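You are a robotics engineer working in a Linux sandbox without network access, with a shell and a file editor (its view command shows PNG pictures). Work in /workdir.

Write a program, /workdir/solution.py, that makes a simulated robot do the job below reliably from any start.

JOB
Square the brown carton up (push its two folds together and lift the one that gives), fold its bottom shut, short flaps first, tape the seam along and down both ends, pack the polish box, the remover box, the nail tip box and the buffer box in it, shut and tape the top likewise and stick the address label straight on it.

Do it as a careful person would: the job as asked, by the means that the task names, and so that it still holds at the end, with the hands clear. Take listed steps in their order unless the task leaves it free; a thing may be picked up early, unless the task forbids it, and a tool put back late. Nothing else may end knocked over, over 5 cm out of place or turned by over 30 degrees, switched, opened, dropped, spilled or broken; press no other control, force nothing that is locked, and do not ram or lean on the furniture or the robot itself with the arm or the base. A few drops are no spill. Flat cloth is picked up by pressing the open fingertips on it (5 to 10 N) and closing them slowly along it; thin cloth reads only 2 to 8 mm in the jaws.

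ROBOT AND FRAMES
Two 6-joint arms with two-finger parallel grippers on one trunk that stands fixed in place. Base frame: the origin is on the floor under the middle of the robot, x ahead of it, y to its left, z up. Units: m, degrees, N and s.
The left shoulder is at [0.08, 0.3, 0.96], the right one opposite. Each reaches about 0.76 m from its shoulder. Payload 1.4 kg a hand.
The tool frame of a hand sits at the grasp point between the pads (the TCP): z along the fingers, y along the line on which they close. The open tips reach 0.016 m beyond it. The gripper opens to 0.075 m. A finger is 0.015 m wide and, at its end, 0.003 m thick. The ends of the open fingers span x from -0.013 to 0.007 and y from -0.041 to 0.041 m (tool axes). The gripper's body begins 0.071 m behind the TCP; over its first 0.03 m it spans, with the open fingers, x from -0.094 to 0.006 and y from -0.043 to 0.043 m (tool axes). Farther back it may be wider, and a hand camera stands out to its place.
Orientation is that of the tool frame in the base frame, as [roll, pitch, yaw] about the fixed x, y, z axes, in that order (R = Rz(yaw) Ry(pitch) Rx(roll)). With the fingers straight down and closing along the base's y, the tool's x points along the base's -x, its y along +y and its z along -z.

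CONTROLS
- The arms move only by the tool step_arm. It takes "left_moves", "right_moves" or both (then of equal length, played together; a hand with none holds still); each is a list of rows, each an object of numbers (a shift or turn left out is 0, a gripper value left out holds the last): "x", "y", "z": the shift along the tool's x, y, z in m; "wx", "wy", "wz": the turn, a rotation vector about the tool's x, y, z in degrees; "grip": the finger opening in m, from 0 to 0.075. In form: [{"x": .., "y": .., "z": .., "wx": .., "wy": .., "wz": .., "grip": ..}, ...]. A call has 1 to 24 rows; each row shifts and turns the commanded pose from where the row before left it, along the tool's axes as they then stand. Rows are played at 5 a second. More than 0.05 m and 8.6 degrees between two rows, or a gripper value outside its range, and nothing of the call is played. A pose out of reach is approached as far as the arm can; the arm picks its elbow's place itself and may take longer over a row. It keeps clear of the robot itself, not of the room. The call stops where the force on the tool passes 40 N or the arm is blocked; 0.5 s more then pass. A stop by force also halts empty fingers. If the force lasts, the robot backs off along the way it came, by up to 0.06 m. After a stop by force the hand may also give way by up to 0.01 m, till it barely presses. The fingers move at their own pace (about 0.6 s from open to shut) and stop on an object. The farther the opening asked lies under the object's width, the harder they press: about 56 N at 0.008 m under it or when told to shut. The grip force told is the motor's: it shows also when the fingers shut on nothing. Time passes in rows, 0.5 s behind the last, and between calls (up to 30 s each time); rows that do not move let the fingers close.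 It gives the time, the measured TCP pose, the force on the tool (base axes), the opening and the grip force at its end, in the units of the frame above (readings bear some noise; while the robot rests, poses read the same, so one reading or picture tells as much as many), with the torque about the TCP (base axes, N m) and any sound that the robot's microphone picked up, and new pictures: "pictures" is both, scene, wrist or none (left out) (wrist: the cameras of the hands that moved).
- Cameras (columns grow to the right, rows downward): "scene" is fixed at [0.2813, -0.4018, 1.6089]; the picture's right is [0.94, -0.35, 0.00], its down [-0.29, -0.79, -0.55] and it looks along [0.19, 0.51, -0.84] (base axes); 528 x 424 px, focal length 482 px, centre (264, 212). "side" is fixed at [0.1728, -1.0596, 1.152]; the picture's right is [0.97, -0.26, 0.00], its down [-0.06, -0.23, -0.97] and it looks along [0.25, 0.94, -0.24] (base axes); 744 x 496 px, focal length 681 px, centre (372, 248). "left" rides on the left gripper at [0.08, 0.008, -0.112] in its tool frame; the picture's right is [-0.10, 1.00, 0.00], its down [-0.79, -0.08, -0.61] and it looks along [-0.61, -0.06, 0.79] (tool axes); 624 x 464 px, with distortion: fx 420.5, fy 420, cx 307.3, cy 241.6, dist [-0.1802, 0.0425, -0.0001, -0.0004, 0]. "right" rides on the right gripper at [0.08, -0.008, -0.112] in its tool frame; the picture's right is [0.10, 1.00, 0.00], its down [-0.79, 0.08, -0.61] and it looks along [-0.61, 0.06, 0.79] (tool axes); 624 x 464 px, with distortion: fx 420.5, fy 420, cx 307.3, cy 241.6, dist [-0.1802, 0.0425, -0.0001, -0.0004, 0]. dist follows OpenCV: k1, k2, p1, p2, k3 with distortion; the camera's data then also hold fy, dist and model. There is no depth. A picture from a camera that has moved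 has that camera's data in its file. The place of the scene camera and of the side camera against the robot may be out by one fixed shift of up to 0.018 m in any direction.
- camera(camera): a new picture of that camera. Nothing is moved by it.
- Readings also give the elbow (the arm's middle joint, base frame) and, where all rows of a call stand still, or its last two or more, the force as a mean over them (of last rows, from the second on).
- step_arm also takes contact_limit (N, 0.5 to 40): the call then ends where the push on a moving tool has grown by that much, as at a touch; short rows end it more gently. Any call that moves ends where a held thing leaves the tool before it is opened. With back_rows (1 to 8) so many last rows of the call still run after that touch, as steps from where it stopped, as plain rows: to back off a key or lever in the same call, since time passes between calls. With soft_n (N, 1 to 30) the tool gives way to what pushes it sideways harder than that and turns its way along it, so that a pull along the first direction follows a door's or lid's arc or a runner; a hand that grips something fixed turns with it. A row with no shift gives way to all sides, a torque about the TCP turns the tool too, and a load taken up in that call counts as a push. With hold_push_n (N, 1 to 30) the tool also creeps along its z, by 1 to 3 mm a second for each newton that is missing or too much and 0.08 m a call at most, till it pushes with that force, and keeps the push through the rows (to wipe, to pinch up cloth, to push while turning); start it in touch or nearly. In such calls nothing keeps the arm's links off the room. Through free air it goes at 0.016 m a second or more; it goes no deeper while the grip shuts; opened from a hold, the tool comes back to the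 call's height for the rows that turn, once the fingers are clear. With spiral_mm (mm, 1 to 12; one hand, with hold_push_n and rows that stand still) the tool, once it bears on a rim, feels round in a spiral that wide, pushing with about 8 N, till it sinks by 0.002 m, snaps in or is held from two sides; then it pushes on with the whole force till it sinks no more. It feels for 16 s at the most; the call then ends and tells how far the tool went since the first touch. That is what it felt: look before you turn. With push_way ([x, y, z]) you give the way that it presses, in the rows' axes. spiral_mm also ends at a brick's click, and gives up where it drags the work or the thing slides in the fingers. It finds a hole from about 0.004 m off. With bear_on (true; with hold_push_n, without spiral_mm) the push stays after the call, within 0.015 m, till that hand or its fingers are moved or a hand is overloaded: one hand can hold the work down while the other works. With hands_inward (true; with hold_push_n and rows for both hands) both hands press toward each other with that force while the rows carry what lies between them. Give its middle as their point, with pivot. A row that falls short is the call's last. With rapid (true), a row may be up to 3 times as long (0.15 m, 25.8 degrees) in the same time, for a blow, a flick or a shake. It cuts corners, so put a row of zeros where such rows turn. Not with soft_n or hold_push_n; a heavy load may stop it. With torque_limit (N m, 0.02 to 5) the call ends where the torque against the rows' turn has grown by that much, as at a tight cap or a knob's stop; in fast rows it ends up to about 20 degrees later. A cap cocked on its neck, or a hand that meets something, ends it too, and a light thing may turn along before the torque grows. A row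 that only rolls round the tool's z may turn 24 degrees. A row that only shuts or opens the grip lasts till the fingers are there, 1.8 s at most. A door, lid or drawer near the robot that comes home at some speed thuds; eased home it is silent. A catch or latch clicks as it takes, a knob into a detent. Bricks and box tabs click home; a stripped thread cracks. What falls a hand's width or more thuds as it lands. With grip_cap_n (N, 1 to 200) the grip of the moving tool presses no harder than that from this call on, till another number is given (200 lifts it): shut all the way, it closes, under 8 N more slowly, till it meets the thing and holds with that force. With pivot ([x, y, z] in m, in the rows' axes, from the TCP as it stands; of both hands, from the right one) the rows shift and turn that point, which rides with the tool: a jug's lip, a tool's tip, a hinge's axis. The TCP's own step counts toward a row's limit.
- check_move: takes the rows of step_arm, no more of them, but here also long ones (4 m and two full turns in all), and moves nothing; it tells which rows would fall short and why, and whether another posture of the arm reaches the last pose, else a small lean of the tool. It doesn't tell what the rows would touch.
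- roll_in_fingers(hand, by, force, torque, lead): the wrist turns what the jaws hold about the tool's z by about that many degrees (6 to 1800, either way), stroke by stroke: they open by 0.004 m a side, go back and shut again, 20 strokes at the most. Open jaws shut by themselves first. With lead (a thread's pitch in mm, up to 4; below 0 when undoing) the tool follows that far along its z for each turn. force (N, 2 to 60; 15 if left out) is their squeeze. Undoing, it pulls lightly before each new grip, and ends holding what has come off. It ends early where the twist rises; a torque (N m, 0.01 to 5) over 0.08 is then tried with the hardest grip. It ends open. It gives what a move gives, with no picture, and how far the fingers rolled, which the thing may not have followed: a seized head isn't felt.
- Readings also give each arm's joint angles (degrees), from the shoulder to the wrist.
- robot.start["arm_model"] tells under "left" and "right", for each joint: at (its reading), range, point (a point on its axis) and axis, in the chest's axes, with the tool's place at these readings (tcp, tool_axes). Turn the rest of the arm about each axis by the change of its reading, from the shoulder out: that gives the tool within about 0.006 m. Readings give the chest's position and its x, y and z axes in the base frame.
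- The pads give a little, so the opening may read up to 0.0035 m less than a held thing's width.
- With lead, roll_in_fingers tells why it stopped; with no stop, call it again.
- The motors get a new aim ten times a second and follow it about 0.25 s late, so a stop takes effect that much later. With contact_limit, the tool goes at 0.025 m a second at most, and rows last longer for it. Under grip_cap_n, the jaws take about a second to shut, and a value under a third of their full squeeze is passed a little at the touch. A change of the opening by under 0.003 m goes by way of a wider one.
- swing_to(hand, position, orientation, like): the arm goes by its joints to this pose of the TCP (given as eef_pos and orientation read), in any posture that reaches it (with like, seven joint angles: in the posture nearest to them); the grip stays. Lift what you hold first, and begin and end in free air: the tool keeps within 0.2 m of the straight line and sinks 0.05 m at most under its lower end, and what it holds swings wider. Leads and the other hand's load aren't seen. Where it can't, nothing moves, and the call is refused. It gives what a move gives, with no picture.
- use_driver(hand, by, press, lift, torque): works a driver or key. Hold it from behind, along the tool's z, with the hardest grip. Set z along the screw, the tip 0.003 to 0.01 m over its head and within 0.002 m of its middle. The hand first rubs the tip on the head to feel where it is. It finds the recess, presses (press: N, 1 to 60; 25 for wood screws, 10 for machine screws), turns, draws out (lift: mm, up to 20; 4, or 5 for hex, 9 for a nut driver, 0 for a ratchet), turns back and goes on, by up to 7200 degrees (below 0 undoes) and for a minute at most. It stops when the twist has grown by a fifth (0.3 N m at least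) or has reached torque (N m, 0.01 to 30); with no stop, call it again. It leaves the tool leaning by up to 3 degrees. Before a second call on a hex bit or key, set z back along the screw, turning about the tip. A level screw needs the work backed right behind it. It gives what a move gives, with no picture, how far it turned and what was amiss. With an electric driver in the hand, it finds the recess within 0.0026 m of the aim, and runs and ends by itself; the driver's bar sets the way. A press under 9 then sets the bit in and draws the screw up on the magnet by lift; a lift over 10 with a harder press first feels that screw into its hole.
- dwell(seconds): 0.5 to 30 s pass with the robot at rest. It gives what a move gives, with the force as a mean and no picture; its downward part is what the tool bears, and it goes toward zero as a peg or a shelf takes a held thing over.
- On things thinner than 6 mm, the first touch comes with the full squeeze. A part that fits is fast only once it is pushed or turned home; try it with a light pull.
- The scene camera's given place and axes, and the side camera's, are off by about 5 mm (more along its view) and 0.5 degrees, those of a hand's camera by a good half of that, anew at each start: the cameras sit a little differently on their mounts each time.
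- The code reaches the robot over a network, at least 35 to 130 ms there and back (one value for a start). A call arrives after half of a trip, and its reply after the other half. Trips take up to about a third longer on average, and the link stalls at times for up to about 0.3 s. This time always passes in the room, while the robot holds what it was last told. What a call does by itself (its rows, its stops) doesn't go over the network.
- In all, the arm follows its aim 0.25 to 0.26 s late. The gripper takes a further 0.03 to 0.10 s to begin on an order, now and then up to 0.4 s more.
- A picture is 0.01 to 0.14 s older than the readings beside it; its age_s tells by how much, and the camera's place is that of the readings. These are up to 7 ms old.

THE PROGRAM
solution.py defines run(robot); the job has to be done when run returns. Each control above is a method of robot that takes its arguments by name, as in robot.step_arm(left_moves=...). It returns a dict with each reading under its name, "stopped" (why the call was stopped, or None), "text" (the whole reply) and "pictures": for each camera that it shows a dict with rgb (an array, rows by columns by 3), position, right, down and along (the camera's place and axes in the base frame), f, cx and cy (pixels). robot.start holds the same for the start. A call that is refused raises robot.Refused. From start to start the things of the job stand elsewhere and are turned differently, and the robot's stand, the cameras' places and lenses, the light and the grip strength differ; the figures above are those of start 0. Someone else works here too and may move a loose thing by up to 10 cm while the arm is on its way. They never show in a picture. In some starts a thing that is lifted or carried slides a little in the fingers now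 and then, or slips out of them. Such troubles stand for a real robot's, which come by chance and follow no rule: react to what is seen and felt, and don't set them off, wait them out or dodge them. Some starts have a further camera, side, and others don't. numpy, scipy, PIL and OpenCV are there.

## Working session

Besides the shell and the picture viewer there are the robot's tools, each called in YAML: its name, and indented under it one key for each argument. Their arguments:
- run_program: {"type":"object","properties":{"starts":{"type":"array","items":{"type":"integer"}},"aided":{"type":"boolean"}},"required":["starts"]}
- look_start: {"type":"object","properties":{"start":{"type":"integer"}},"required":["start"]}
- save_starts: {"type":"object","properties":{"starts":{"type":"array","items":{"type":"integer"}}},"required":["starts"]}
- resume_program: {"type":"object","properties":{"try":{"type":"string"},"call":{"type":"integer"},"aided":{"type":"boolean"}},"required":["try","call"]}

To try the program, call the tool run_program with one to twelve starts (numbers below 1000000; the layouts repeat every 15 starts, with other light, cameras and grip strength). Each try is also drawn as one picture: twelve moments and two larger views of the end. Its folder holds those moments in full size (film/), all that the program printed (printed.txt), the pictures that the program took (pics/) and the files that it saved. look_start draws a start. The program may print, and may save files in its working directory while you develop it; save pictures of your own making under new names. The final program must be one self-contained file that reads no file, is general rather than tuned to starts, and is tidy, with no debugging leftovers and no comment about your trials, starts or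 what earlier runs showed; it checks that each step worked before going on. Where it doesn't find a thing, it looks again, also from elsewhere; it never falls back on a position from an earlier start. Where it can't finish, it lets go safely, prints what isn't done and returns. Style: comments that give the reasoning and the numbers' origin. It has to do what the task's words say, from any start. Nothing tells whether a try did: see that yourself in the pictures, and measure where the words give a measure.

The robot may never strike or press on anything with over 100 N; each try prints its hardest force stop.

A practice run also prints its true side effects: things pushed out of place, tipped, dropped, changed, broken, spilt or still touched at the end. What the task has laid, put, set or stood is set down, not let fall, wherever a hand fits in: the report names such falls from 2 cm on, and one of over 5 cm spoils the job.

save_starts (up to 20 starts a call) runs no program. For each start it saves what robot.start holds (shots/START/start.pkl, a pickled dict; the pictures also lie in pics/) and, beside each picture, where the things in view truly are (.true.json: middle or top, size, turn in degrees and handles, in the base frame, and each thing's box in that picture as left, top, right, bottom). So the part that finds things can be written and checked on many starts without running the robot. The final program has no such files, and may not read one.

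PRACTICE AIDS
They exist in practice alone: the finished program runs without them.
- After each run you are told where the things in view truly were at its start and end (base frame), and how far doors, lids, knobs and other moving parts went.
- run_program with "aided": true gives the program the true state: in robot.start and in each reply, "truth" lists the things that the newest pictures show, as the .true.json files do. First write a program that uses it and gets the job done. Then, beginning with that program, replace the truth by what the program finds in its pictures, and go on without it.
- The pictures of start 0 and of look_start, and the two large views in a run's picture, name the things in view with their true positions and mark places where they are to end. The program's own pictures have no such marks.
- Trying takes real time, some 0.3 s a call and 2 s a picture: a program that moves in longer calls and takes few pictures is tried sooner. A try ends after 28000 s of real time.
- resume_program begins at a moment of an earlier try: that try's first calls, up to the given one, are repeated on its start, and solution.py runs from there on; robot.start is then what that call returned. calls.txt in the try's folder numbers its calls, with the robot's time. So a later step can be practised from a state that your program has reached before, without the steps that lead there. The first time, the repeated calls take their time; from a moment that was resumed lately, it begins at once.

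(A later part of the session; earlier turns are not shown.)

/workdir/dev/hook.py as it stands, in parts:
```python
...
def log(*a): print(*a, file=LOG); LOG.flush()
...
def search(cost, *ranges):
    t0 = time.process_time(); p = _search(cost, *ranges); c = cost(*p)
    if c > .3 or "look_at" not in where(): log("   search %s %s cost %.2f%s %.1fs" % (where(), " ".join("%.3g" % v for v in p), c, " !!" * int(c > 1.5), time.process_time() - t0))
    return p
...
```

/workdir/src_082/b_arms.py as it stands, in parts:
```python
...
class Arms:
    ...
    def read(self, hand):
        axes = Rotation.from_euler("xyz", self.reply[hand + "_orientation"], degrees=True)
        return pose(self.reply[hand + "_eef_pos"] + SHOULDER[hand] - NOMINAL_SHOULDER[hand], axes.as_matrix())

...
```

```bash
cd /workdir; grep -n "G(" -B12 -A6 dev/hook.py | head -60; sed -n 246,263p src/c_vision.py; cat > dev/x24.py <<'E'
import glob,re,sys
rows=[]
for f in sorted(glob.glob('runs/0[6-9]*_start*/log.txt')):
    L=open(f).read().split('\n')
    g0=None
    for i,l in enumerate(L):
        m=re.search(r'fit\d+ take_gun\S* red m([\d.]+) +(\S+) +(\S+) +(\S+)',l)
        if m:
            g=re.search(r'G\((\S+) (\S+) (\S+) a(\S+)\)',L[i-1])
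            if g: rows.append((float(m[2]),f.split('/')[1],float(m[1]),m[3],m[4],g.groups()))
rows.sort()
print(len(rows))
import numpy as np
a=np.array([[r[0],float(r[5][3]),float(r[5][0]),float(r[5][2])] for r in rows])
print(np.percentile(a,[0,2,10,50,90,98,100],axis=0))
for r in rows:
    if float(r[5][3])>-56 or r[0]>-46 or r[2]<.6: print(r)
E
python3 dev/x24.py
```

```text
37-        rim = job.carton.rim; G = job.arms.at("right") @ inv(job.hold); want = apply(inv(rim) @ stance["right"] @ inv(job.hold), ROLLER); g = s.truth.get("red tape gun")
38-        if not g: return log("   roller off", np.int32(1000 * (apply(inv(rim) @ G, ROLLER) - want)))
39-        h = vec(*g["handles"][0])
40-        a, b, K = apply(inv(G), h), apply(inv(G), g["centre"]) - (.094, .017, 0), s.carton()[0]
41-        log("   roller off", np.int32(1000 * (apply(inv(rim) @ G, ROLLER) - want)), "true", None if K is None else np.int32(1000 * (apply(inv(rim) @ G, ROLLER + a + 2.5 * (b - a) * (0, 1, 1)) - want - apply(inv(job.carton.frame), K[:3, 3]))), "" if g["n"] == s.n else "stale")
42-    def step_arm(s, **k):
43-        r = s.robot.step_arm(**k); s.n += 1; s.moved = s.n; s.note(r); a = s.job.arms; a.reply = r; txt = ""
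44-        for h in SIDE:
45-            if h + "_moves" in k: txt += " %s%s e%s F%s w%.0f" % (h[0].upper(), a.tip(h, pose()), np.int32(np.round((a.read(h) - a.aim[h])[:3, 3] * 1000)), np.int32(np.round(r[h + "_ft_force"])), r[h + "_gripper_width"] * 1000)
46-        g = s.truth.get("red tape gun")
47-        if re.search("take_gun|put_gun|measure_hold", where()) and g and g["n"] == s.n and .015 < r["right_gripper_width"] < .03:
48-            T = inv(a.at("right") @ pose(TIP)); h = apply(T, g["handles"][0]); d = unit((apply(T, g["centre"]) - h) * (1, 0, 1))
49:            txt += " G(%.0f %.0f %.0f a%.0f)" % (-1000 * h @ d, -1000 * h[1], -1000 * h @ np.cross(d, Y), -atan(d[0], d[2]))
50-        c = s.carton()[1]; same = c == getattr(s, "last", ""); s.last = c
51-        log(re.sub(r"\[ +", "[", re.sub(r"\b0\.", ".", re.sub(" +", " ", "#%d t%.0f %s%s %s %s %s" % (s.n, s.t, where(), txt, "" if same else "| " + c, "STOP " + r["stopped"][:90] if r["stopped"] else "", " ".join(l[:130] for l in r["text"].split("\n") if re.search("out of reach|sound|heard|thud|click", l[:60])))))))
52-        for name, cam in SNAP:
53-            if name in where() and cam in s.job.eyes.mount: s.camera(camera=cam)
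54-        return r
55-    def camera(s, **k):
FEEDER = cuboid(-0.021, 0.097, -0.06, 0.06, -0.075, 0.0)
LABEL_ON_BOARD = vec(0.068, -0.019, 0.081)

# The gun lies on its side. Its frame is in the middle of its handle, x toward the roller, z up.
HANDLE = cuboid(-0.06, 0.06, -0.011, 0.011, -0.017, 0.017)
HUB = drum(0.142, 0.029, 0.036, 0.024, 0.027)
ROLL = drum(0.142, 0.029, 0.052, -0.024, 0.024)
ROLLER, ROLLER_RADIUS = vec(0.235, -0.032, 0.0), 0.012
LEAD = np.vstack([drum(*ROLLER[:2], ROLLER_RADIUS, -0.024, 0.024), ROLL[4:6]])  # tape from roll to roller
GRASP = vec(-0.006, 0.0, 0.008)  # where the pads hold it, and what it swivels about
HANG = 63  # the slope down to which its own weight turns it in a light grip
GUN_HALF = 0.029  # half its thickness
NOSE = ROLLER + (ROLLER_RADIUS, 0, -GUN_HALF)  # what stays on the board when the handle is lifted
GUN_POINTS = np.vstack([HANDLE, ROLL, drum(*ROLLER[:2], ROLLER_RADIUS, -GUN_HALF, GUN_HALF)[::3],
                        [(x, -0.2 * x, -GUN_HALF) for x in (0.07, 0.11, 0.15, 0.19)]])
GUN_WEIGHT, GUN_MIDDLE = 4.7, vec(0.11, 0.015, 0.0)
GUN_BOARD = cuboid(-0.06, 0.28, -0.068, 0.092, -GUN_HALF - 0.05, -GUN_HALF)

227
[[-79.2   -66.    -25.      8.   ]
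 [-74.38  -65.    -17.     12.52 ]
 [-52.64  -63.    -13.     15.   ]
 [-49.    -62.     -8.     19.   ]
 [-46.2   -61.     -3.     22.   ]
 [-44.256 -60.      0.     25.48 ]
 [-41.1   -59.      1.     29.   ]]
(-45.8, '075_start26', 0.85, '-0.001', '-0.004', ('-6', '-0', '12', '-63'))
(-45.7, '082_start50', 0.87, '-0.002', '-0.003', ('-13', '2', '20', '-61'))
(-45.6, '082_start50', 0.84, '-0.003', '-0.005', ('-4', '2', '16', '-62'))
(-45.6, '082_start53', 0.9, '0.001', '-0.005', ('-6', '-1', '18', '-63'))
(-45.6, '082_start55', 0.92, '0.000', '-0.004', ('-6', '1', '20', '-62'))
(-45.5, '082_start50', 0.84, '-0.003', '-0.005', ('-10', '1', '16', '-62'))
(-45.3, '082_start50', 0.84, '-0.004', '-0.006', ('-5', '1', '17', '-61'))
(-45.3, '082_start53', 0.84, '-0.001', '-0.007', ('-5', '-1', '14', '-63'))
(-45.2, '076_start15', 0.9, '-0.000', '-0.004', ('-10', '-0', '19', '-62'))
(-45.2, '076_start23', 0.88, '-0.010', '-0.005', ('-7', '0', '16', '-63'))
(-45.2, '082_start50', 0.94, '-0.001', '-0.002', ('-15', '3', '29', '-62'))
(-45.2, '082_start53', 0.87, '0.000', '-0.006', ('-6', '-0', '15', '-63'))
(-45.0, '082_start50', 0.84, '-0.003', '-0.005', ('1', '1', '16', '-62'))
(-44.7, '082_start53', 0.89, '0.000', '-0.004', ('-7', '-1', '16', '-63'))
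(-44.4, '075_start15', 0.88, '-0.000', '-0.005', ('-3', '0', '15', '-60'))
(-44.4, '080_start36', 0.85, '-0.009', '-0.005', ('-3', '0', '11', '-61'))
(-44.1, '075_start18', 0.81, '-0.002', '-0.005', ('-2', '1', '8', '-65'))
(-44.1, '082_start50', 0.84, '-0.004', '-0.006', ('1', '1', '14', '-62'))
(-43.7, '076_start15', 0.94, '0.004', '-0.003', ('-14', '1', '25', '-63'))
(-43.4, '082_start50', 0.85, '-0.004', '-0.005', ('-3', '1', '15', '-62'))
(-41.1, '082_start53', 0.8, '-0.002', '-0.006', ('-0', '-1', '10', '-63'))
```

```bash
cd /workdir; grep -n "BOXES =" -A8 src/c_vision.py; grep -n "def box_hold" -A26 src/e_square.py; grep -n "pack\|pick\|put_in" runs/082_start58/log.txt | grep -v -e travel | sed -E 's/ [bflr][BT]-?[0-9]+//g; s/ +/ /g' | cut -c1-200 | head -50; ls runs/082_start58/film
```

```text
241:BOXES = {"polish box": ("pink", (0.098, 0.05, 0.034)), "remover box": ("teal", (0.096, 0.038, 0.038)),
242-         "nail tip box": ("purple", (0.078, 0.048, 0.022)), "buffer box": ("yellow", (0.076, 0.05, 0.027))}
243-
244-# The label's frame is at its middle, with x from its free end into the feeder that it lies on.
245-LABEL = cuboid(-0.045, 0.045, -0.03, 0.03, 0.0, 0.0005)
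246-FEEDER = cuboid(-0.021, 0.097, -0.06, 0.06, -0.075, 0.0)
247-LABEL_ON_BOARD = vec(0.068, -0.019, 0.081)
248-
249-# The gun lies on its side. Its frame is in the middle of its handle, x toward the roller, z up.
141:def box_hold(name, behind, dip):
142-    """A hand's pose in a box's frame, with the fingertips 0.015 down its sides."""
143-    return tip_pose((-behind, 0, BOXES[name][1][2] / 2 - 0.015), hand_axes(0, dip))
144-
145-
146-def way_in(carton, name):
147-    """A box's poses from over the flaps down to its place.
148-
149-    The gripper only fits into the carton crosswise, off the ends, and so near the near wall that its
150-    camera stays outside. So the boxes make two stacks, the two tall ones below.
151-    """
152-    heights, index = [size[2] for _, size in BOXES.values()], list(BOXES).index(name)
153-    z = 2 * CARD + 0.001 + heights[index] / 2 + (heights[3 - index] if index > 1 else 0)
154-    y = 0.037 if index in (0, 3) else -0.037
155-    over = CARD + HEIGHT + FLAP + heights[index] / 2
156-    return [carton.spot @ pose(place, turn(Y, tilt)) for place, tilt in (
157-        ((0, y, over + 0.022), -12), ((0, y, over - 0.01), -6), ((-0.014, y, over - 0.045), 0), ((-0.014, y, z), 0))]
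158-
159-
160-class Job(Bench):
161-
162-    def approach(self, plan, grip=None):
163-        """Travel to the stance that plan() gives first; plan anew if the carton was moved meanwhile."""
164-        for _ in range(4):
165-            stance, *chosen = plan()
166-            self.travel(stance, grip)
167-            before = self.carton
314:== pack (call 240)
315: search work_spot:1540<move_to_pack:2058 0.383 -0.113 cost 0.00 0.1s
316: search move_to_pack:2067<pack:2094 0.359 -0.253 0 cost 0.00 0.0s
321:#246 t519 carry_by_short_flaps:1569<move_to_pack:2067 L[.301 .012 .88 ] e[-1 0 -1] F[0 0 1] w50 R[.287 -.2 .883] e[-2 0 2] F[0 0 1] w50 
323:#248 t526 carry_by_short_flaps:1571<move_to_pack:2067 L[.356 -.146 .883] e[-2 1 2] F[1 -1 4] w3 R[.354 -.359 .884] e[-4 1 3] F[-2 1 12] w2 | C[.362 -.251 .793] y-3 p-92 r0 w88 
324:#249 t527 move_to_pack:2068<pack:2094 L[.356 -.146 .879] e[-2 1 -2] F[0 -2 0] w30 R[.355 -.359 .882] e[-4 1 1] F[0 0 0] w30 | C[.364 -.251 .79 ] y-2 p-90 r0 w88 
325:#250 t528 move_to_pack:2069<pack:2094 L[.352 -.141 .923] e[-1 0 -3] F[-1 1 -1] w30 R[.354 -.358 .933] e[-1 2 1] F[0 -1 -2] w30 
342:#263 t558 pick:2010<hand_over:2037 L[.349 .208 .765] e[-1 -1 0] F[-13 5 25] w75 
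343:#264 t565 pick:2011<hand_over:2037 L[.361 .205 .768] e[10 -3 3] F[-3 2 11] w43 
344:#265 t566 pick:2018<hand_over:2037 L[.352 .206 .813] e[0 -2 -2] F[0 0 0] w18 
345: search hand_over:2049<put_in:2087 0.354 -0.039 -7.46 cost 0.00 0.3s
349:#268 t575 back_off:904<pack:2102 L[.354 -.042 .759] e[0 -2 -1] F[-2 1 0] w0 R[.358 -.36 1.112] e[0 0 2] F[0 0 0] w75 | C[.364 -.251 .79 ] y-3 p-90 r-0 w88 
350:#269 t577 back_off:908<pack:2102 L[.354 -.042 .841] e[-1 -1 -2] F[3 -3 0] w0 R[.327 -.354 1.19 ] e[-1 1 2] F[2 0 2] w75 
365:#283 t600 back_off:904<pack:2102 L[.268 -.079 .98 ] e[-1 1 -3] F[1 -1 0] w75 R[.359 -.358 1.111] e[0 1 2] F[-1 0 -1] w75 
366:#284 t602 back_off:908<pack:2102 L[.259 -.065 1.058] e[-1 0 -3] F[-2 1 -2] w75 R[.328 -.352 1.189] e[-1 1 3] F[0 1 2] w75 
380:#297 t623 back_off:904<pack:2102 L[.269 -.081 .979] e[0 1 -3] F[1 -2 1] w75 R[.356 -.358 1.111] e[-1 1 3] F[1 0 -1] w75 
381:#298 t625 back_off:908<pack:2102 L[.259 -.066 1.055] e[-1 0 -2] F[-1 2 -2] w75 R[.325 -.351 1.189] e[-1 2 1] F[0 0 2] w75 
395:#311 t646 back_off:904<pack:2102 L[.268 -.079 .979] e[-1 1 -3] F[1 -1 0] w75 R[.358 -.357 1.11 ] e[0 1 2] F[1 -1 -1] w75 
396:#312 t649 back_off:908<pack:2102 L[.259 -.065 1.057] e[0 1 -2] F[-1 0 -1] w75 R[.327 -.351 1.187] e[-1 2 2] F[0 0 -2] w75 
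410:#325 t670 back_off:904<pack:2102 L[.265 -.073 .98 ] e[-2 2 -2] F[1 -2 0] w75 R[.357 -.355 1.11 ] e[-1 2 2] F[1 0 0] w75 
411:#326 t672 back_off:908<pack:2102 L[.258 -.062 1.063] e[0 1 -2] F[-2 2 -2] w75 R[.327 -.349 1.188] e[-1 2 2] F[0 -1 0] w75 
419:TROUBLE pack:2110 the polish box is not in the carton
425: File "solution.py", line 2110, in pack
00_0s.png
01_45s.png
02_91s.png
03_140s.png
04_212s.png
05_320s.png
06_448s.png
07_517s.png
08_581s.png
09_616s.png
10_653s.png
11_680s.png
```

```bash
cd /workdir; cat src/d_bench.py
```

```text
# ---------------------------------------------------------------------------------------------
# The bench: where everything is, and how the hands get about among it.
# ---------------------------------------------------------------------------------------------

def lack(value, wanted):
    """The cost of a margin that is less than wanted."""
    return 3 * max(0.0, 1 - value / wanted) ** 2


def leaning(lean, dip):
    """Tool axes with the fingers' flat sides facing left and right, the wrist leant to the left."""
    return turn(X, -lean) @ hand_axes(0, dip)


def both(value):
    return dict.fromkeys(SIDE, value)


def wall_on_top(carton, views):
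    """Whether the carton's top shows the pale colour of card in full light, not the rich one of its shaded inside."""
    corners = np.vstack(carton.parts())
    middle = vec(*(corners.min(axis=0) + corners.max(axis=0))[:2] / 2, corners[:, 2].max())
    grid = middle + [[(x, y, 0) for x in np.linspace(-0.05, 0.05, 15)] for y in np.linspace(-0.06, 0.06, 15)]
    seen = np.concatenate([view.sample(view.saturation, grid)[view.sample(view.clear, grid) > 0.9] for view in views])
    return np.sum(np.abs(seen - 0.42) < 0.12) > 0.68 * len(seen)


class Bench:
    def __init__(self, robot):
        self.arms = Arms(robot)
        self.eyes = Eyes(robot, self.arms)
        self.things = {"stand": STAND}  # cuboids to keep clear of, by name
        self.places = {}  # poses of the gun, the label and the boxes
        self.taken_from = {}  # by hand: its pose when it took the box or the label that it holds
        self.hold = None  # the right hand's pose in the gun's frame
        self.carton = None
        self.edge = None  # x of the table's front edge

    # ----- planning

    def blocks(self, *but):
        return Blocks([part for name, parts in self.things.items() if name not in but for part in parts])

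    def shape(self, hand, q, opening):
        """Balls round the fingers with what they hold, and round the rest of the arm."""
        T = chain(hand, q)[0]
        *fingers, body = hand_parts(T, opening)
        if hand in self.arms.load:
            fingers.append(apply(T, self.arms.load[hand][0]))
        return balls_of(np.vstack(fingers)), np.vstack([balls_of(body), arm_balls(hand, q)])

    def strain(self, stances, blocks, carton=None, opening=0.0):
        """How near the worst stance comes to joint limits and collisions; fingers may touch the carton."""
        costs = []
        for stance in stances:
            cost, shapes = 0.0, []
            for hand, T in stance.items():
                q = joints_for(hand, T)
                fingers, arm = self.shape(hand, np.clip(q, LOWEST, HIGHEST), opening)
                shapes.append(np.vstack([fingers, arm]))
                # A wrist at its stop only tilts the hand a little, so it is allowed more.
                cost += sum(lack(room, 14) for room in np.minimum(q - LOWEST, HIGHEST - q) + (0, 0, 6, 4, 7, 4))
                cost += lack(blocks.gap(fingers), 0.01) + lack(blocks.gap(arm), 0.02)
                cost += lack((arm[:, 2] - arm[:, 3]).min() - TABLE, 0.02)
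                cost += lack(carton.gap(arm), 0.012) if carton else 0.0
            costs.append(cost + (lack(apart(*shapes), 0.04) if len(shapes) == 2 else 0.0))
        return max(costs)

    def choose(self, stances, *ranges, opening=0.0):
        """The parameters, within ranges of (preferred, low, high), that make stances(...) easiest."""
        blocks, carton = self.blocks(), Blocks(self.carton.parts())
        how = search(lambda *how: self.strain(stances(*how), blocks, carton, opening), *ranges)
        if self.strain(stances(*how), blocks, carton, opening) > 30:
            raise Trouble("the hands can't get at the work")
        return how

    def crowding(self, carton, overhang=0.03):
        """How near the carton comes to other things, and what it stands on to the table's edge."""
        overhang = 0.03 + FLAP if carton.lying else overhang * (min(carton.lower) > 60)  # none on open flaps
        points = carton.points()
        return (lack(self.blocks().gap(balls_of(points)), 0.018)
                + lack(points[:, 0].min() + overhang - self.edge, 0.035))

    def travel(self, goal, grip=None):
        """Take hands through free air; after a stop, once more by a new route and slowly."""
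        try:
            self.follow(self.route_to(goal), grip or {}, 0.24)
        except Slip:
            raise
        except Trouble:
            self.follow(self.route_to(goal), grip or {}, 0.08)
        self.arms.settle(goal)

    def follow(self, stances, grip, speed):
        """The fingers open or shut halfway, where they are farthest from everything."""
        half = len(stances) // 2 * any(abs(self.arms.opening(hand) - opening) > 0.002 for hand, opening in grip.items())
        self.arms.move(*stances[:half], speed=speed)
        self.arms.move(*stances[half:], speed=speed, rest=2, grip=grip)

    def route_to(self, goal):
        """Stances along the shortest clear one of some routes, each of them straight in the joints."""
        arms = self.arms
        blocks = Blocks(sum(self.things.values(), [cuboid(0.15, 2, -2, 2, 0, TABLE)])
                        + (self.carton.parts() if self.carton else []))

        def joints(hand, T, lift):
            return posture(hand, shifted(T, lift * UP))

        def route(rise, drop, by_park=False):
            stops = [[joints(hand, arms.at(hand), 0), joints(hand, arms.at(hand), rise), *[PARKED] * by_park,
                      joints(hand, T, drop), joints(hand, T, 0)] for hand, T in goal.items()]
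            stops = np.array(stops).transpose(1, 0, 2)
            return np.vstack([stops[:1]] + [np.linspace(a, b, math.ceil(np.abs(b - a).max() / 6) + 1)[1:]
                                            for a, b in zip(stops, stops[1:])])

        def risk(way):
            gaps = []
            for angles in way:
                q = {hand: arms.joints(hand) for hand in SIDE} | dict(zip(goal, angles))
                shapes = {hand: np.vstack(self.shape(hand, q[hand], arms.opening(hand))) for hand in SIDE}
                gaps.append([blocks.gap(shapes[hand]) for hand in goal] + [apart(*shapes.values())])
            gaps, steps = np.array(gaps), 0.004 * np.arange(len(way))[:, None]
            # Near its ends a route can be no clearer than they are.
            wanted = np.minimum(0.035, np.minimum(gaps[0] + steps, gaps[-1] + steps[::-1]))
            return np.maximum(wanted - gaps - 0.004, 0).max() + 0.0003 * len(way)

        lifts = (0.0, 0.06, 0.14, 0.24)
        way = min([route(rise, drop) for rise in lifts for drop in lifts] + [route(0.1, 0.1, True)], key=risk)
        return [{hand: chain(hand, q)[0] for hand, q in zip(goal, angles)} for angles in way[1:]]

    def park(self, *hands):
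        self.travel({hand: chain(hand, PARKED)[0] for hand in hands})

    def back_off(self):
        """After a mishap: empty hands let go of the card and draw back; a loaded one rises."""
        arms = self.arms
        arms.move({hand: arms.at(hand) for hand in SIDE}, rest=3,
                  grip={hand: min(arms.opening(hand) + 0.022, 0.075) for hand in SIDE
                        if hand not in arms.load and arms.opening(hand) > 0.0012})
        drawn = {hand: arms.at(hand) @ pose(-0.055 * UP * (hand not in arms.load)) for hand in SIDE}
        arms.move(drawn, {hand: shifted(T, 0.03 * UP) for hand, T in drawn.items()})

    def look_at(self, target, headings, dip=82, away=0.36, gaze=30, opening=0.075):
        """Aim the cameras of the hands named in headings at a point, and take their views.

        gaze is the line of sight's angle to the fingers; beyond 32 degrees they are in its way.
        """
        blocks, stance = self.blocks(), {hand: self.arms.at(hand) for hand in SIDE if hand not in headings}
        carton = Blocks(self.carton.parts())
        for hand, wish in headings.items():
            aside = 0.03 * SIDE[hand] * Y * (len(headings) - 1)  # two hands each keep to their side

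            def aimed(heading, pitch, roll, far):
                axes = hand_axes(heading, pitch, roll)
                return {hand: tip_pose(target + aside - far * axes @ (-sin(gaze), 0, cos(gaze)), axes, EYE)}

            def cost(*how):
                sight = balls_of(np.linspace(apply(aimed(*how)[hand], EYE), target, 6)[1:4], 0.03)
                return self.strain([stance | aimed(*how)], blocks, carton, 0.075) + lack(blocks.gap(sight), 0.05)

            stance |= aimed(*search(cost, (wish, wish - 40, wish + 40), (dip, dip - 40, dip + 30), (0, -30, 30),
                                    (away, away - 0.06, away + 0.1)))
        self.travel({hand: stance[hand] for hand in headings}, dict.fromkeys(headings, opening))
        return self.eyes.views(*headings)

    # ----- finding things

    def find_flat_carton(self):
        """Roughly, anywhere on the table: by the fixed cameras, else by the hands' from two places."""
        for swing in (None, 25, 50):
            if swing:
                self.travel({hand: chain(hand, PARKED + vec(swing, 0, 0, 0, 0, 0))[0] for hand in SIDE})
            views = self.eyes.views(*(SIDE if swing else self.eyes.fixed))
            spot = locate(views, "card", (HEIGHT + 2 * FLAP, LENGTH + WIDTH), (0.4, 0, TABLE), 0.4,
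                          range(-60, 61, 4))
            if spot is not None:
                self.carton = Carton(*spot[:2, 3], yaw_of(spot), 2, lying=True)
                return self.fit_carton(views)
        raise Trouble("the flat carton was not found")

    def find_wall(self, views):
        """The wall at the table's left end, by the line of shadow along its foot."""
        ys, depth = np.arange(0.4, 0.62, 0.004), 0.0
        grid = [[(x, y, TABLE) for x in np.arange(0.25, 0.85, 0.005)] for y in ys]
        for view in views:
            plain = view.clear * (view.value > 0.3) * (view.saturation < 0.2)
            bright = np.where(view.sample(plain, grid) > 0.99, view.sample(view.value, grid), np.nan)
            depth += np.nansum(np.clip(bright[:-8] + bright[8:] - 2 * bright[4:-4], -0.1, 0.1), axis=1)
        self.things["wall"] = [cuboid(-1, 2, ys[4 + depth.argmax()], 2, 0, 2)]

    def fit_carton(self, views, corner=0, flaps=0, shift=0.03):
        """Bring self.carton up to date; the arguments tell how unsure its shape is. Gives the match."""
        old = self.carton
        legs = 5 * (not old.lying and min(old.lower) < 60)  # it sways when it stands on open flaps
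        fit = Fit(views, "card", lambda values: Carton(*values, lying=old.lying).parts(), old.values,
                  [shift, shift, 300 * shift, corner, *np.broadcast_to(flaps, 4), legs, 0, legs, 0])
        if fit.match > 0.6:
            self.carton = Carton(*fit.values, lying=old.lying)
        return fit.match

    def carton_views(self):
        yaw = yaw_of(self.carton.spot)
        middle = np.vstack(self.carton.parts()).mean(axis=0)
        views = self.look_at(middle, {hand: yaw - 55 * s for hand, s in SIDE.items() if hand not in self.arms.load}, away=0.4)
        return views + self.eyes.views("scene")

    def see_carton(self, views=None, or_else=(), **unsure):
        """Fit the carton in the given views or in new ones; if it isn't where it was, seek it.

        or_else lists other states that it may be in.
        """
        if views and self.fit_carton(views, **unsure) > 0.8:
            return
        states = [self.carton, *or_else]
        for attempt in range(4):
            views, found = self.carton_views(), []
            for state in states:
                size = np.ptp(apply(inv(state.spot), np.vstack(state.parts())), axis=0)[:2]
                spot = locate(views, "card", size, state.frame[:3, 3], 0.3,
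                              yaw_of(state.spot) + np.arange(-45, 46, 5)) if attempt == 1 else None
                self.carton = state if spot is None else state.at(spot)
                found.append((self.fit_carton(views, **unsure), self.carton))
            # Lying and standing, it has nearly the same outline.
            match, self.carton = max(found, key=lambda fit: fit[0] + 0.3 * (fit[1].lying == wall_on_top(fit[1], views)))
            if match > 0.8 - 0.03 * attempt and attempt != 1:
                return
            if attempt:
                states = [state.at(self.carton.spot) for state in states]
        raise Trouble("the carton does not look as it should")

    def sighting(self, view, spread):
        """The flat carton's pose in a camera's frame, and the Fit that gave it."""
        spot, parts = self.carton.spot, self.carton.at(level(0, 0, 0)).parts()
        view.clear *= cv2.erode(np.uint8(view.value > 0.42), np.ones((5, 5)))  # its dark cut edges can't be told from shade

        def placed(x):
            return spot @ pose(x[:3], spin(x[3:]))

        fit = Fit([view], "card", lambda x: [apply(placed(x), part - TABLE * UP) for part in parts], np.zeros(6), spread)
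        return inv(view.T) @ placed(fit.values), fit

    def calibrate(self):
        """Find the joints' offsets and the cameras' mounts that make all views of the flat carton agree."""
        arms, eyes, shots, tips = self.arms, self.eyes, [], {}
        middle = self.carton.spot[:3, 3]
        for hand, s in SIDE.items():
            views = []
            for heading, dip in ((70, 100), (45, 62), (0, 105), (-10, 58), (-50, 68), (-70, 100)):
                views += self.look_at(middle, {hand: bearing(hand, middle) + s * heading}, dip, opening=0.0)
                shots.append((hand, arms.joints(hand), views[-1]))
            tips[hand] = fingertip_in(views, apply(arms.at(hand), APEX))
            self.park(hand)
        # How far the joints (degrees) and a camera's mount (m, degrees) are commonly off.
        usual = vec(0.4, 0.4, 0.5, 2.5, 1.6, 2.6, 0.003, 0.003, 0.003, 0.3, 0.3, 0.3)

        def corrected(x):
            return {hand: (error[:6], eyes.mount[hand] @ pose(error[6:9], spin(error[9:])))
                    for hand, error in zip(SIDE, x[3:].reshape(2, -1) * usual)}

        def camera(hand, q, better):
            offset, mount = better[hand]
            return shifted(chain(hand, q + offset)[0] @ mount, misplacement(hand, offset))

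        def misfit(x, sights):
            spot, better, terms = level(*x[:3]), corrected(x), []
            for hand, q, seen, weight in sights:
                found = camera(hand, q, better) @ seen
                terms.append(weight @ [*apply(inv(spot), found[:3, 3]), *twist(spot, found)])
            for hand, (_, mount) in better.items():  # the fingertip is seen to within 0.003 radians
                apex = apply(inv(mount), APEX)
                terms.append((apex[:2] / apex[2] - tips[hand]) / 0.003)
            return np.concatenate([x[3:]] + [term / (1 + term @ term / 12) ** 0.35 for term in terms])  # strays count less

        x = vec(*self.carton.values[:3], *np.zeros(2 * len(usual)))
        for _ in range(2):  # a sighting leans toward its guess, so they are all made again from better ones
            sights = []
            for hand, q, view in shots:
                view.T = camera(hand, q, corrected(x))
                seen, fit = self.sighting(view, [0.04] * 3 + [6] * 3)
                if fit.match > 0.75:  # beside the fit's own error, play in the joints: 1 mm, 0.2 degrees
                    noise = 0.3 * fit.covariance + np.diag([0.001] * 3 + [0.2] * 3) ** 2
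                    sights.append((hand, q, seen, np.linalg.cholesky(np.linalg.inv(noise)).T))
            x = least_squares(misfit, x, x_scale="jac", args=(sights,)).x
            self.carton = self.carton.at(level(*x[:3]))
        return self.carton.spot, corrected(x)

    def survey(self):
        """Calibrate on the flat carton, again if it was moved meanwhile, and find everything else."""
        self.arms.move(grip=both(0.0), rest=1)
        self.park(*SIDE)
        self.find_wall(self.eyes.views("scene"))
        self.find_flat_carton()
        for _ in range(3):
            before = self.carton.spot
            spot, better = self.calibrate()
            self.find_flat_carton()
            if distance(before, self.carton.spot) < 0.005:
                break
        self.carton = self.carton.at(spot)
        for hand, (offset, mount) in better.items():
            self.arms.correct(hand, offset)
            self.eyes.mount[hand] = mount
        views = self.eyes.views(*self.eyes.fixed)
        for camera, view in zip(self.eyes.fixed, views):
            seen, fit = self.sighting(view, [0.015] * 3 + [0.5, 0.5, 1])
            if fit.match > 0.6:
                view.T = self.eyes.mount[camera] = spot @ inv(seen)
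        # The boxes are for the left hand and the gun for the right: seek each on that side.
        self.find_board(views, shifted(spot, 0.37 * Y))
        self.find_gun(shifted(spot, (-0.05, -0.3, 0)), 0.3)
        # The gun's board lies 0.03 from the table's edge; the leaflet stands 0.38 or more behind
        # that edge, 0.27 high and leaning back.
        self.edge = self.things["gun board"][0][:, 0].mean() - 0.2
        foot = pose((self.edge + 0.385, spot[1, 3], TABLE), turn(Y, 15))
        self.things["leaflet"] = [apply(foot, cuboid(0, 0.1, -0.28, 0.22, -0.05, 0.28))]

    def seek(self, hand, colour, parts, guess, reach, views, match=0.86):
        """The level pose, within reach of a guess, of a thing whose first part is a cuboid round its origin.

        It is sought in the given views, then in that hand's from one place after another, asking ever less.
        """
        size, near = np.ptp(parts[0], axis=0)[:2], guess[:3, 3]
        for attempt, (heading, aside) in enumerate(((0, 0), (0, 0), (-45, 0), (45, 0), (20, 0.15), (-20, -0.15), (10, 0))):
            if attempt or not views:
                views = self.look_at(near + aside * Y, {hand: bearing(hand, near) + heading}, 100, 0.4, 22)
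            near = guess[:3, 3]
            rough = locate(views, colour, size, near, reach + 0.02 * attempt, range(-90, 90, 5))
            starts = [guess] + [rough @ level(0, 0, end, 0) for end in (0, 180)[:len(parts)] if rough is not None]
            spot, quality = max((self.refine(views, colour, parts, start) for start in starts),
                                key=lambda found: found[1] + 0.03 * (distance(found[0], guess) < 0.01))
            if quality > match - 0.05 * attempt:
                return spot
            if quality > 0.3:
                near = spot[:3, 3]
        raise Trouble(f"nothing {colour} of the right size was found")

    @staticmethod
    def refine(views, colour, parts, spot):
        """The level pose near spot at which the parts best cover a colour, and how well all of them show."""
        def placed(x):
            return level(*x, spot[2, 3])

        fit = Fit(views, colour, lambda x: [apply(placed(x), part) for part in parts],
                  [*spot[:2, 3], yaw_of(spot)], (0.02, 0.02, 15))
        spot = placed(fit.values)
        seen = min(max(view.sample(view.clear, apply(spot, part)[None]).mean() for view in views) for part in parts)
        return spot, fit.match * min(1.0, 0.1 + 1.5 * seen)

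    def find_board(self, views, guess):
        """The green board, and on it the four boxes and the label's feeder."""
        board, views = self.seek("left", "green", [GREEN_BOARD], guess, 0.3, views[:1], 0.2), []
        for heading in (-35, 35, 0, -50, 50):
            views = views[-1:] + self.look_at(board[:3, 3], {"left": heading}, 105, 0.44, 26)
            board = self.seek("left", "green", [GREEN_BOARD], board, 0.2, views, 0.66)
            if len(views) < 2:
                continue
            self.things["green board"] = [apply(board, GREEN_BOARD)]
            self.find_wall(views + self.eyes.views("scene"))
            for name in BOXES:
                self.find_box(name, board, 0.3, views)
            if np.median([apply(inv(board), self.places[name][:3, 3])[0] for name in BOXES]) > 0:
                board = board @ level(0, 0, 180, 0)  # the feeder is on the half without the boxes
            if self.find_label(board @ pose(LABEL_ON_BOARD), views):
                return
        raise Trouble("the label was not found")

    def find_box(self, name, guess, reach, views, hand="left"):
        colour, (_, _, height) = BOXES[name]
        floor = BOARD if Blocks(self.things["green board"]).gap(balls_of([(*guess[:2, 3], TABLE)])) < 0 else TABLE
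        self.places[name] = self.seek(hand, colour, [box_shape(name)], levelled(guess, floor + height / 2), reach, views)
        self.things[name] = [apply(self.places[name], box_shape(name))]

    def find_label(self, guess, views):
        """Seek the label round a pose; tells whether it was seen."""
        # Only the board and the dark feeder set it off; the table is white too.
        framed = [view.within(view.patch(view.colour("green")[0] + (view.value < 0.25))) for view in views]
        rough = locate(framed, "white", np.ptp(LABEL, axis=0)[:2], guess[:3, 3], 0.12, yaw_of(guess) + np.arange(-40, 41, 5))
        label, match = self.refine(framed, "white", [LABEL], guess if rough is None else rough)
        beside = apply(label, [[(x, y, 0) for x in np.linspace(0, 0.08, 9)] for y in (-0.045, 0.045)])
        shades = np.concatenate([view.sample(view.value, beside)[view.sample(view.clear, beside) > 0.9] for view in views])
        seen = match > 0.6 and np.sum(shades < 0.55) > 0.7 * len(shades)
        if seen:
            self.places["label"], self.things["feeder"] = label, [apply(label, FEEDER)]
        return seen

    def find_gun(self, guess, reach, views=()):
        """By its red parts: the handle and the hub of the roll."""
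        gun = self.places["gun"] = self.seek("right", "red", [HANDLE, HUB], levelled(guess, BOARD + GUN_HALF), reach, views)
        self.things.setdefault("gun board", [apply(gun, GUN_BOARD)])
        self.things["gun"] = [apply(gun, part) for part in (
            HANDLE, cuboid(0.09, 0.194, -0.023, 0.081, -GUN_HALF, GUN_HALF),
            cuboid(0.19, 0.25, -0.045, 0.03, -GUN_HALF, GUN_HALF))]
```

```bash
cd /workdir; sed -n 326,364p runs/082_start58/log.txt | sed -E 's/ [bflr][BT]-?[0-9]+//g; s/ +/ /g' | cut -c1-220; python3 -c "
from PIL import Image
a=[Image.open('runs/082_start58/film/'+n) for n in ('07_517s.png','08_581s.png')]
print(a[0].size)
w,h=a[0].size
im=Image.new('RGB',(2*w,h)); im.paste(a[0],(0,0)); im.paste(a[1],(w,0)); im.save('v/a.png')"
```

```text
#251 t531 follow:864<travel:854 L[.296 -.103 .986] e[-1 0 -2] F[-1 2 -2] w30 R[.302 -.396 .99 ] e[-1 1 2] F[1 1 -1] w30 
#252 t534 follow:865<travel:854 L[.263 -.08 .983] e[0 1 -2] F[0 -1 1] w75 R[.26 -.406 .976] e[-1 0 2] F[0 0 0] w75 | C[.364 -.251 .79 ] y-2 p-90 r-0 w88 
 fit80 fit_carton:962<see_carton:989 card m0.90 0.364 -0.248 -2.6 0.3 0.9 1.8 -0.9 0.5s true C[ 0.364 -0.251 0.79 ] y-2 p-90 r-0 w88
#256 t539 follow:865<travel:854 R[.358 -.36 1.11 ] e[-1 0 3] F[1 0 1] w75 | C[.364 -.251 .79 ] y-2 p-90 r0 w88 
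 search plan:2002<close_in:1709 -88 70 0 cost 0.00 0.0s
 search plan:2002<close_in:1709 92 79.9 1.1 cost 0.00 0.1s
#257 t544 follow:865<travel:854 L[.321 .23 .831] e[0 -1 -3] F[1 -1 0] w75 | C[.364 -.251 .79 ] y-2 p-90 r-0 w88 
 fit81 seek:1096<find_box:1137 pink m1.00 0.349 0.212 -87.7 0.0s true ([0.351, 0.21, 0.763], -87.0)
 fit82 seek:1096<find_box:1137 pink m1.00 0.349 0.212 -87.8 0.0s true ([0.351, 0.21, 0.763], -87.0)
 search plan:2002<close_in:1709 -87.8 88.7 20 cost 4.71 !! 0.6s
 search plan:2002<close_in:1709 92.2 91.3 -20 cost 4.71 !! 0.7s
#259 t551 follow:865<travel:854 L[.31 .205 .825] e[0 -1 -3] F[-1 0 -1] w75 | C[.364 -.251 .79 ] y-2 p-90 r0 w88 
#260 t554 follow:865<travel:854 L[.339 .212 .83 ] e[0 -1 -3] F[1 0 0] w75 
 fit83 seek:1096<find_box:1137 pink m1.00 0.351 0.209 -87.7 0.0s true ([0.351, 0.21, 0.763], -87.0)
 fit84 seek:1096<find_box:1137 pink m1.00 0.351 0.209 -87.8 0.0s true ([0.351, 0.21, 0.763], -87.0)
#262 t556 follow:865<travel:854 L[.339 .212 .83 ] e[0 -1 -3] F[2 0 0] w75 
#263 t558 pick:2010<hand_over:2037 L[.349 .208 .765] e[-1 -1 0] F[-13 5 25] w75 
#264 t565 pick:2011<hand_over:2037 L[.361 .205 .768] e[10 -3 3] F[-3 2 11] w43 
#265 t566 pick:2018<hand_over:2037 L[.352 .206 .813] e[0 -2 -2] F[0 0 0] w18 
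 search hand_over:2049<put_in:2087 0.354 -0.039 -7.46 cost 0.00 0.3s
#266 t571 follow:865<travel:854 L[.354 -.039 .808] e[0 0 -1] F[-2 1 -1] w0 | C[.364 -.251 .79 ] y-3 p-90 r-0 w88 
#267 t574 set_down:2025<hand_over:2050 L[.354 -.04 .76 ] e[0 -1 0] F[0 1 0] w0 | C[.364 -.251 .79 ] y-2 p-90 r0 w88 
TROUBLE set_down:2029<hand_over:2050 the polish box slipped out of the fingers
#268 t575 back_off:904<pack:2102 L[.354 -.042 .759] e[0 -2 -1] F[-2 1 0] w0 R[.358 -.36 1.112] e[0 0 2] F[0 0 0] w75 | C[.364 -.251 .79 ] y-3 p-90 r-0 w88 
#269 t577 back_off:908<pack:2102 L[.354 -.042 .841] e[-1 -1 -2] F[3 -3 0] w0 R[.327 -.354 1.19 ] e[-1 1 2] F[2 0 2] w75 
#270 t581 follow:865<travel:854 R[.282 -.204 .954] e[-2 2 2] F[-1 0 0] w75 | C[.364 -.251 .79 ] y-2 p-90 r0 w88 
 fit85 fit_carton:962<is_inside:2075 card m0.95 0.363 -0.253 -0.9 -0.6 -0.7 0.1 2.3 0.4s true C[ 0.364 -0.251 0.79 ] y-2 p-90 r0 w88
 fit86 seek:1096<find_box:1137 pink m0.63 0.363 0.215 -94.3 0.1s true ([0.367, 0.21, 0.763], -87.0)
 fit87 seek:1096<find_box:1137 pink m0.63 0.363 0.215 -94.2 0.1s true ([0.367, 0.21, 0.763], -87.0)
#275 t584 follow:864<travel:854 L[.358 .103 .94 ] e[1 -2 -4] F[3 -1 1] w0 | C[.364 -.251 .79 ] y-2 p-90 r0 w88 
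#276 t586 follow:865<travel:854 L[.285 .236 .986] e[1 1 -3] F[0 1 0] w75 | C[.364 -.251 .79 ] y-2 p-90 r0 w88 
 fit88 seek:1096<find_box:1137 pink m1.00 0.364 0.210 -86.7 0.0s true ([0.367, 0.21, 0.763], -87.0)
 fit89 seek:1096<find_box:1137 pink m1.00 0.364 0.210 -86.3 0.0s true ([0.367, 0.21, 0.763], -87.0)
#278 t592 follow:865<travel:854 L[.269 -.079 .983] e[-1 1 -1] F[-1 2 -1] w75 R[.263 -.405 .977] e[-1 1 2] F[0 -1 0] w75 | C[.364 -.251 .79 ] y-2 p-90 r0 w88 
 fit90 fit_carton:962<see_carton:989 card m0.90 0.364 -0.248 -2.3 0.8 1.1 0.0 -1.0 0.5s true C[ 0.364 -0.251 0.79 ] y-2 p-90 r0 w88
#282 t597 follow:865<travel:854 R[.359 -.359 1.109] e[-1 1 1] F[0 0 1] w75 | C[.364 -.251 .79 ] y-2 p-90 r0 w88 
 search plan:2002<close_in:1709 -86.7 90 -20 cost 7.85 !! 0.6s
 search plan:2002<close_in:1709 93.3 90 -20 cost 7.85 !! 0.6s
TROUBLE plan:2005<close_in:1709 the hand can't get at the polish box
(640, 400)
```

View /workdir/v/a.png

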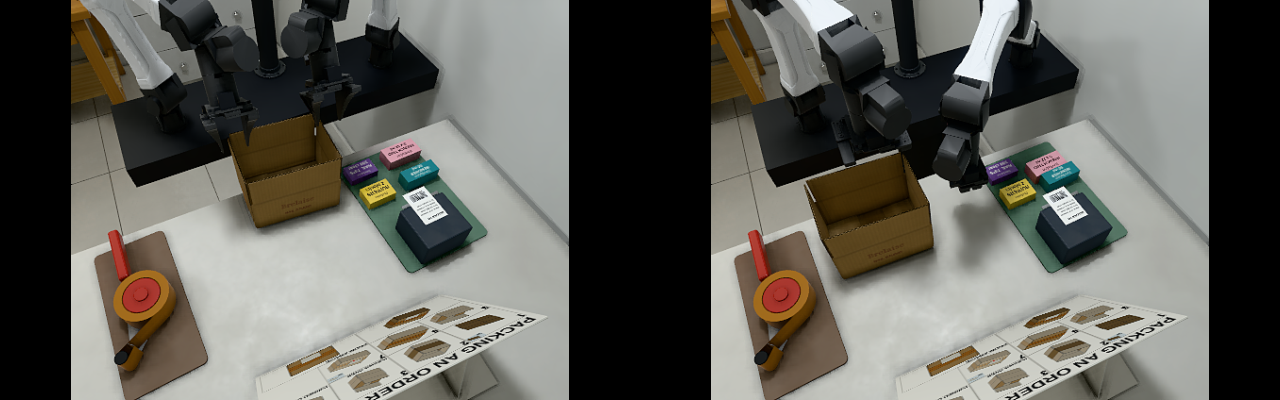

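```bash
cd /workdir; cat dev/ed.py; grep -n "class Blocks" -A32 src/a_geometry.py; grep -n "def hand_parts" -A16 src/a_geometry.py; grep -n "def balls_of" -A4 src/a_geometry.py; cat src/z_run.py; grep -n "def lower_loads" -A22 src/*.py;  grep -n "def expect" -A8 src/*.py
```

```text
"""ed(file, old, new): exact single replacement; cut(file, a, b, new): replace from a up to (not including) b"""
def ed(f,old,new):
    p='/workdir/src/'+f if '/' not in f else f
    import glob; p=glob.glob(p+'*')[0]; s=open(p).read(); assert s.count(old)==1,(f,old[:60],s.count(old)); open(p,'w').write(s.replace(old,new))
def cut(f,a,b,new):
    p='/workdir/src/'+f if '/' not in f else f
    import glob; p=glob.glob(p+'*')[0]; s=open(p).read(); assert s.count(a)==1,(f,a[:60],s.count(a)); i=s.index(a); j=s.index(b,i+1) if b else len(s); open(p,'w').write(s[:i]+new+s[j:])
114:class Blocks:
115-    """A set of cuboids that balls (x, y, z, radius) can be measured against all at once."""
116-
117-    def __init__(self, cuboids):
118-        corners = np.array(cuboids)
119-        edges = corners[:, (4, 2, 1)] - corners[:, :1]
120-        self.middle = corners.mean(axis=1, keepdims=True)
121-        self.half = np.linalg.norm(edges, axis=2)[:, None] / 2
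122-        self.axes = edges.transpose(0, 2, 1) / (2 * self.half)
123-
124-    def gap(self, balls):
125-        out = np.abs((balls[:, :3] - self.middle) @ self.axes) - self.half
126-        return float((np.linalg.norm(np.maximum(out, 0), axis=2)
127-                      + np.minimum(out.max(axis=2), 0) - balls[:, 3]).min())
128-
129-
130-def apart(A, B):
131-    """Least gap between two sets of balls."""
132-    a, b = A[:, :3], B[:, :3]
133-    squared = (a * a).sum(axis=1)[:, None] + (b * b).sum(axis=1) - 2 * a @ b.T
134-    return float((np.sqrt(np.abs(squared)) - A[:, 3:] - B[:, 3]).min())
135-
136-
137-def search(cost, *ranges):
138-    """The cheapest parameters within ranges of (preferred, low, high).
139-
140-    Straying from the preferred values costs a little. It goes downhill from them, and where that
141-    ends dear, from the best of some random points and again and again from the best end.
142-    """
143-    wish, low, high = np.array(ranges, float).T
144-    span = np.maximum(high - low, 1e-9)
145-    if cost(*wish) < 0.01:
146-        return wish
272:def hand_parts(T, opening):
273-    """The two fingers and the gripper's body, each as points whose hull it is."""
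274-    fingers = [(FINGER_POINTS + Y * opening / 2) * (1, s, 1) for s in (1, -1)]
275-    return [apply(T, part) for part in fingers + [GRIPPER_BODY]]
276-
277-
278-def arm_balls(hand, q):
279-    """Balls round all that lies behind the gripper's body, up to the shoulder."""
280-    T, p, axes = chain(hand, q)
281-    wrist_motor = p[4] - 0.06 * np.cross(axes[3], (p[4] - p[3]) / WRIST_LINK)
282-    kink = p[3] + turn(axes[2], FOREARM_KINK) @ (p[2] - p[3])
283-    links = [a + share * (b - a) for a, b in ((p[1], p[2]), (kink, p[3])) for share in (0.2, 0.4, 0.6, 0.8)]
284-    return np.vstack([np.column_stack([apply(T, HAND_BALLS[:, :3]), HAND_BALLS[:, 3]]),
285-                      balls_of([wrist_motor, p[3]], 0.041), balls_of(links, 0.036), balls_of([p[2]], 0.05)])
110:def balls_of(points, radius=0.0):
111-    return np.column_stack([points, np.full(len(points), radius)])
112-
113-
114-class Blocks:

    # ----- ending

    def clear_hands(self):
        """Put down whatever is still held, and take both hands away from the work."""
        if "gun's place" in self.places and "gun" not in self.things:
            self.despite_slips(self.put_gun_back)
        self.lower_loads()
        self.park(*SIDE)

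    def lower_loads(self):
        """Set a held box or label down where it was taken from."""
        for hand in list(self.arms.load):
            T = self.taken_from[hand]
            self.travel({hand: shifted(T, 0.05 * UP)})
            self.arms.move({hand: T}, rest=2)
            del self.arms.load[hand]
            self.arms.move(grip={hand: min(self.arms.opening(hand) + 0.015, 0.075)}, rest=3)
            self.arms.move({hand: T @ pose(-0.05 * UP)})


def run(robot):
    job = Job(robot)
    steps = [("find the things", job.survey),
             ("square the carton up", job.square_up),
             ("turn it bottom up", job.stand_bottom_up),
             ("fold the bottom shut", job.shut_flaps),
             ("tape the bottom", job.tape_seam),
             ("turn it upright", job.stand_upright),
             ("pack the four boxes", job.pack),
             ("fold the top shut", job.shut_flaps),
             ("tape the top", job.tape_seam),
             ("stick the label on", job.stick_label)]
    try:
        try:
            while steps:
                steps[0][1]()
                del steps[0]
        except (Trouble, robot.Refused) as trouble:
            print(f"Stopped, as {trouble}. Not done: {', '.join(what for what, _ in steps)}.")
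            job.back_off()
        job.clear_hands()
    except (Trouble, robot.Refused) as trouble:
        print(f"The hands could not be cleared, as {trouble}.")
src/z_run.py:11:    def lower_loads(self):
src/z_run.py-12-        """Set a held box or label down where it was taken from."""
src/z_run.py-13-        for hand in list(self.arms.load):
src/z_run.py-14-            T = self.taken_from[hand]
src/z_run.py-15-            self.travel({hand: shifted(T, 0.05 * UP)})
src/z_run.py-16-            self.arms.move({hand: T}, rest=2)
src/z_run.py-17-            del self.arms.load[hand]
src/z_run.py-18-            self.arms.move(grip={hand: min(self.arms.opening(hand) + 0.015, 0.075)}, rest=3)
src/z_run.py-19-            self.arms.move({hand: T @ pose(-0.05 * UP)})
src/z_run.py-20-
src/z_run.py-21-
src/z_run.py-22-def run(robot):
src/z_run.py-23-    job = Job(robot)
src/z_run.py-24-    steps = [("find the things", job.survey),
src/z_run.py-25-             ("square the carton up", job.square_up),
src/z_run.py-26-             ("turn it bottom up", job.stand_bottom_up),
src/z_run.py-27-             ("fold the bottom shut", job.shut_flaps),
src/z_run.py-28-             ("tape the bottom", job.tape_seam),
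src/z_run.py-29-             ("turn it upright", job.stand_upright),
src/z_run.py-30-             ("pack the four boxes", job.pack),
src/z_run.py-31-             ("fold the top shut", job.shut_flaps),
src/z_run.py-32-             ("tape the top", job.tape_seam),
src/z_run.py-33-             ("stick the label on", job.stick_label)]
src/f_close.py:76:    def expect(self, stance, within, otherwise):
src/f_close.py-77-        if any(distance(T, self.arms.at(hand)) > within for hand, T in stance.items()):
src/f_close.py-78-            raise Trouble(otherwise)
src/f_close.py-79-
src/f_close.py-80-    def fold_long_flaps(self):
src/f_close.py-81-        """The left hand leans the far flap over the short ones, the right hand the near one; then each is laid flat.
src/f_close.py-82-
src/f_close.py-83-        They are pinched to be bent, as a push would shove the light carton. The left hand ends astride the seam.
src/f_close.py-84-        """
```

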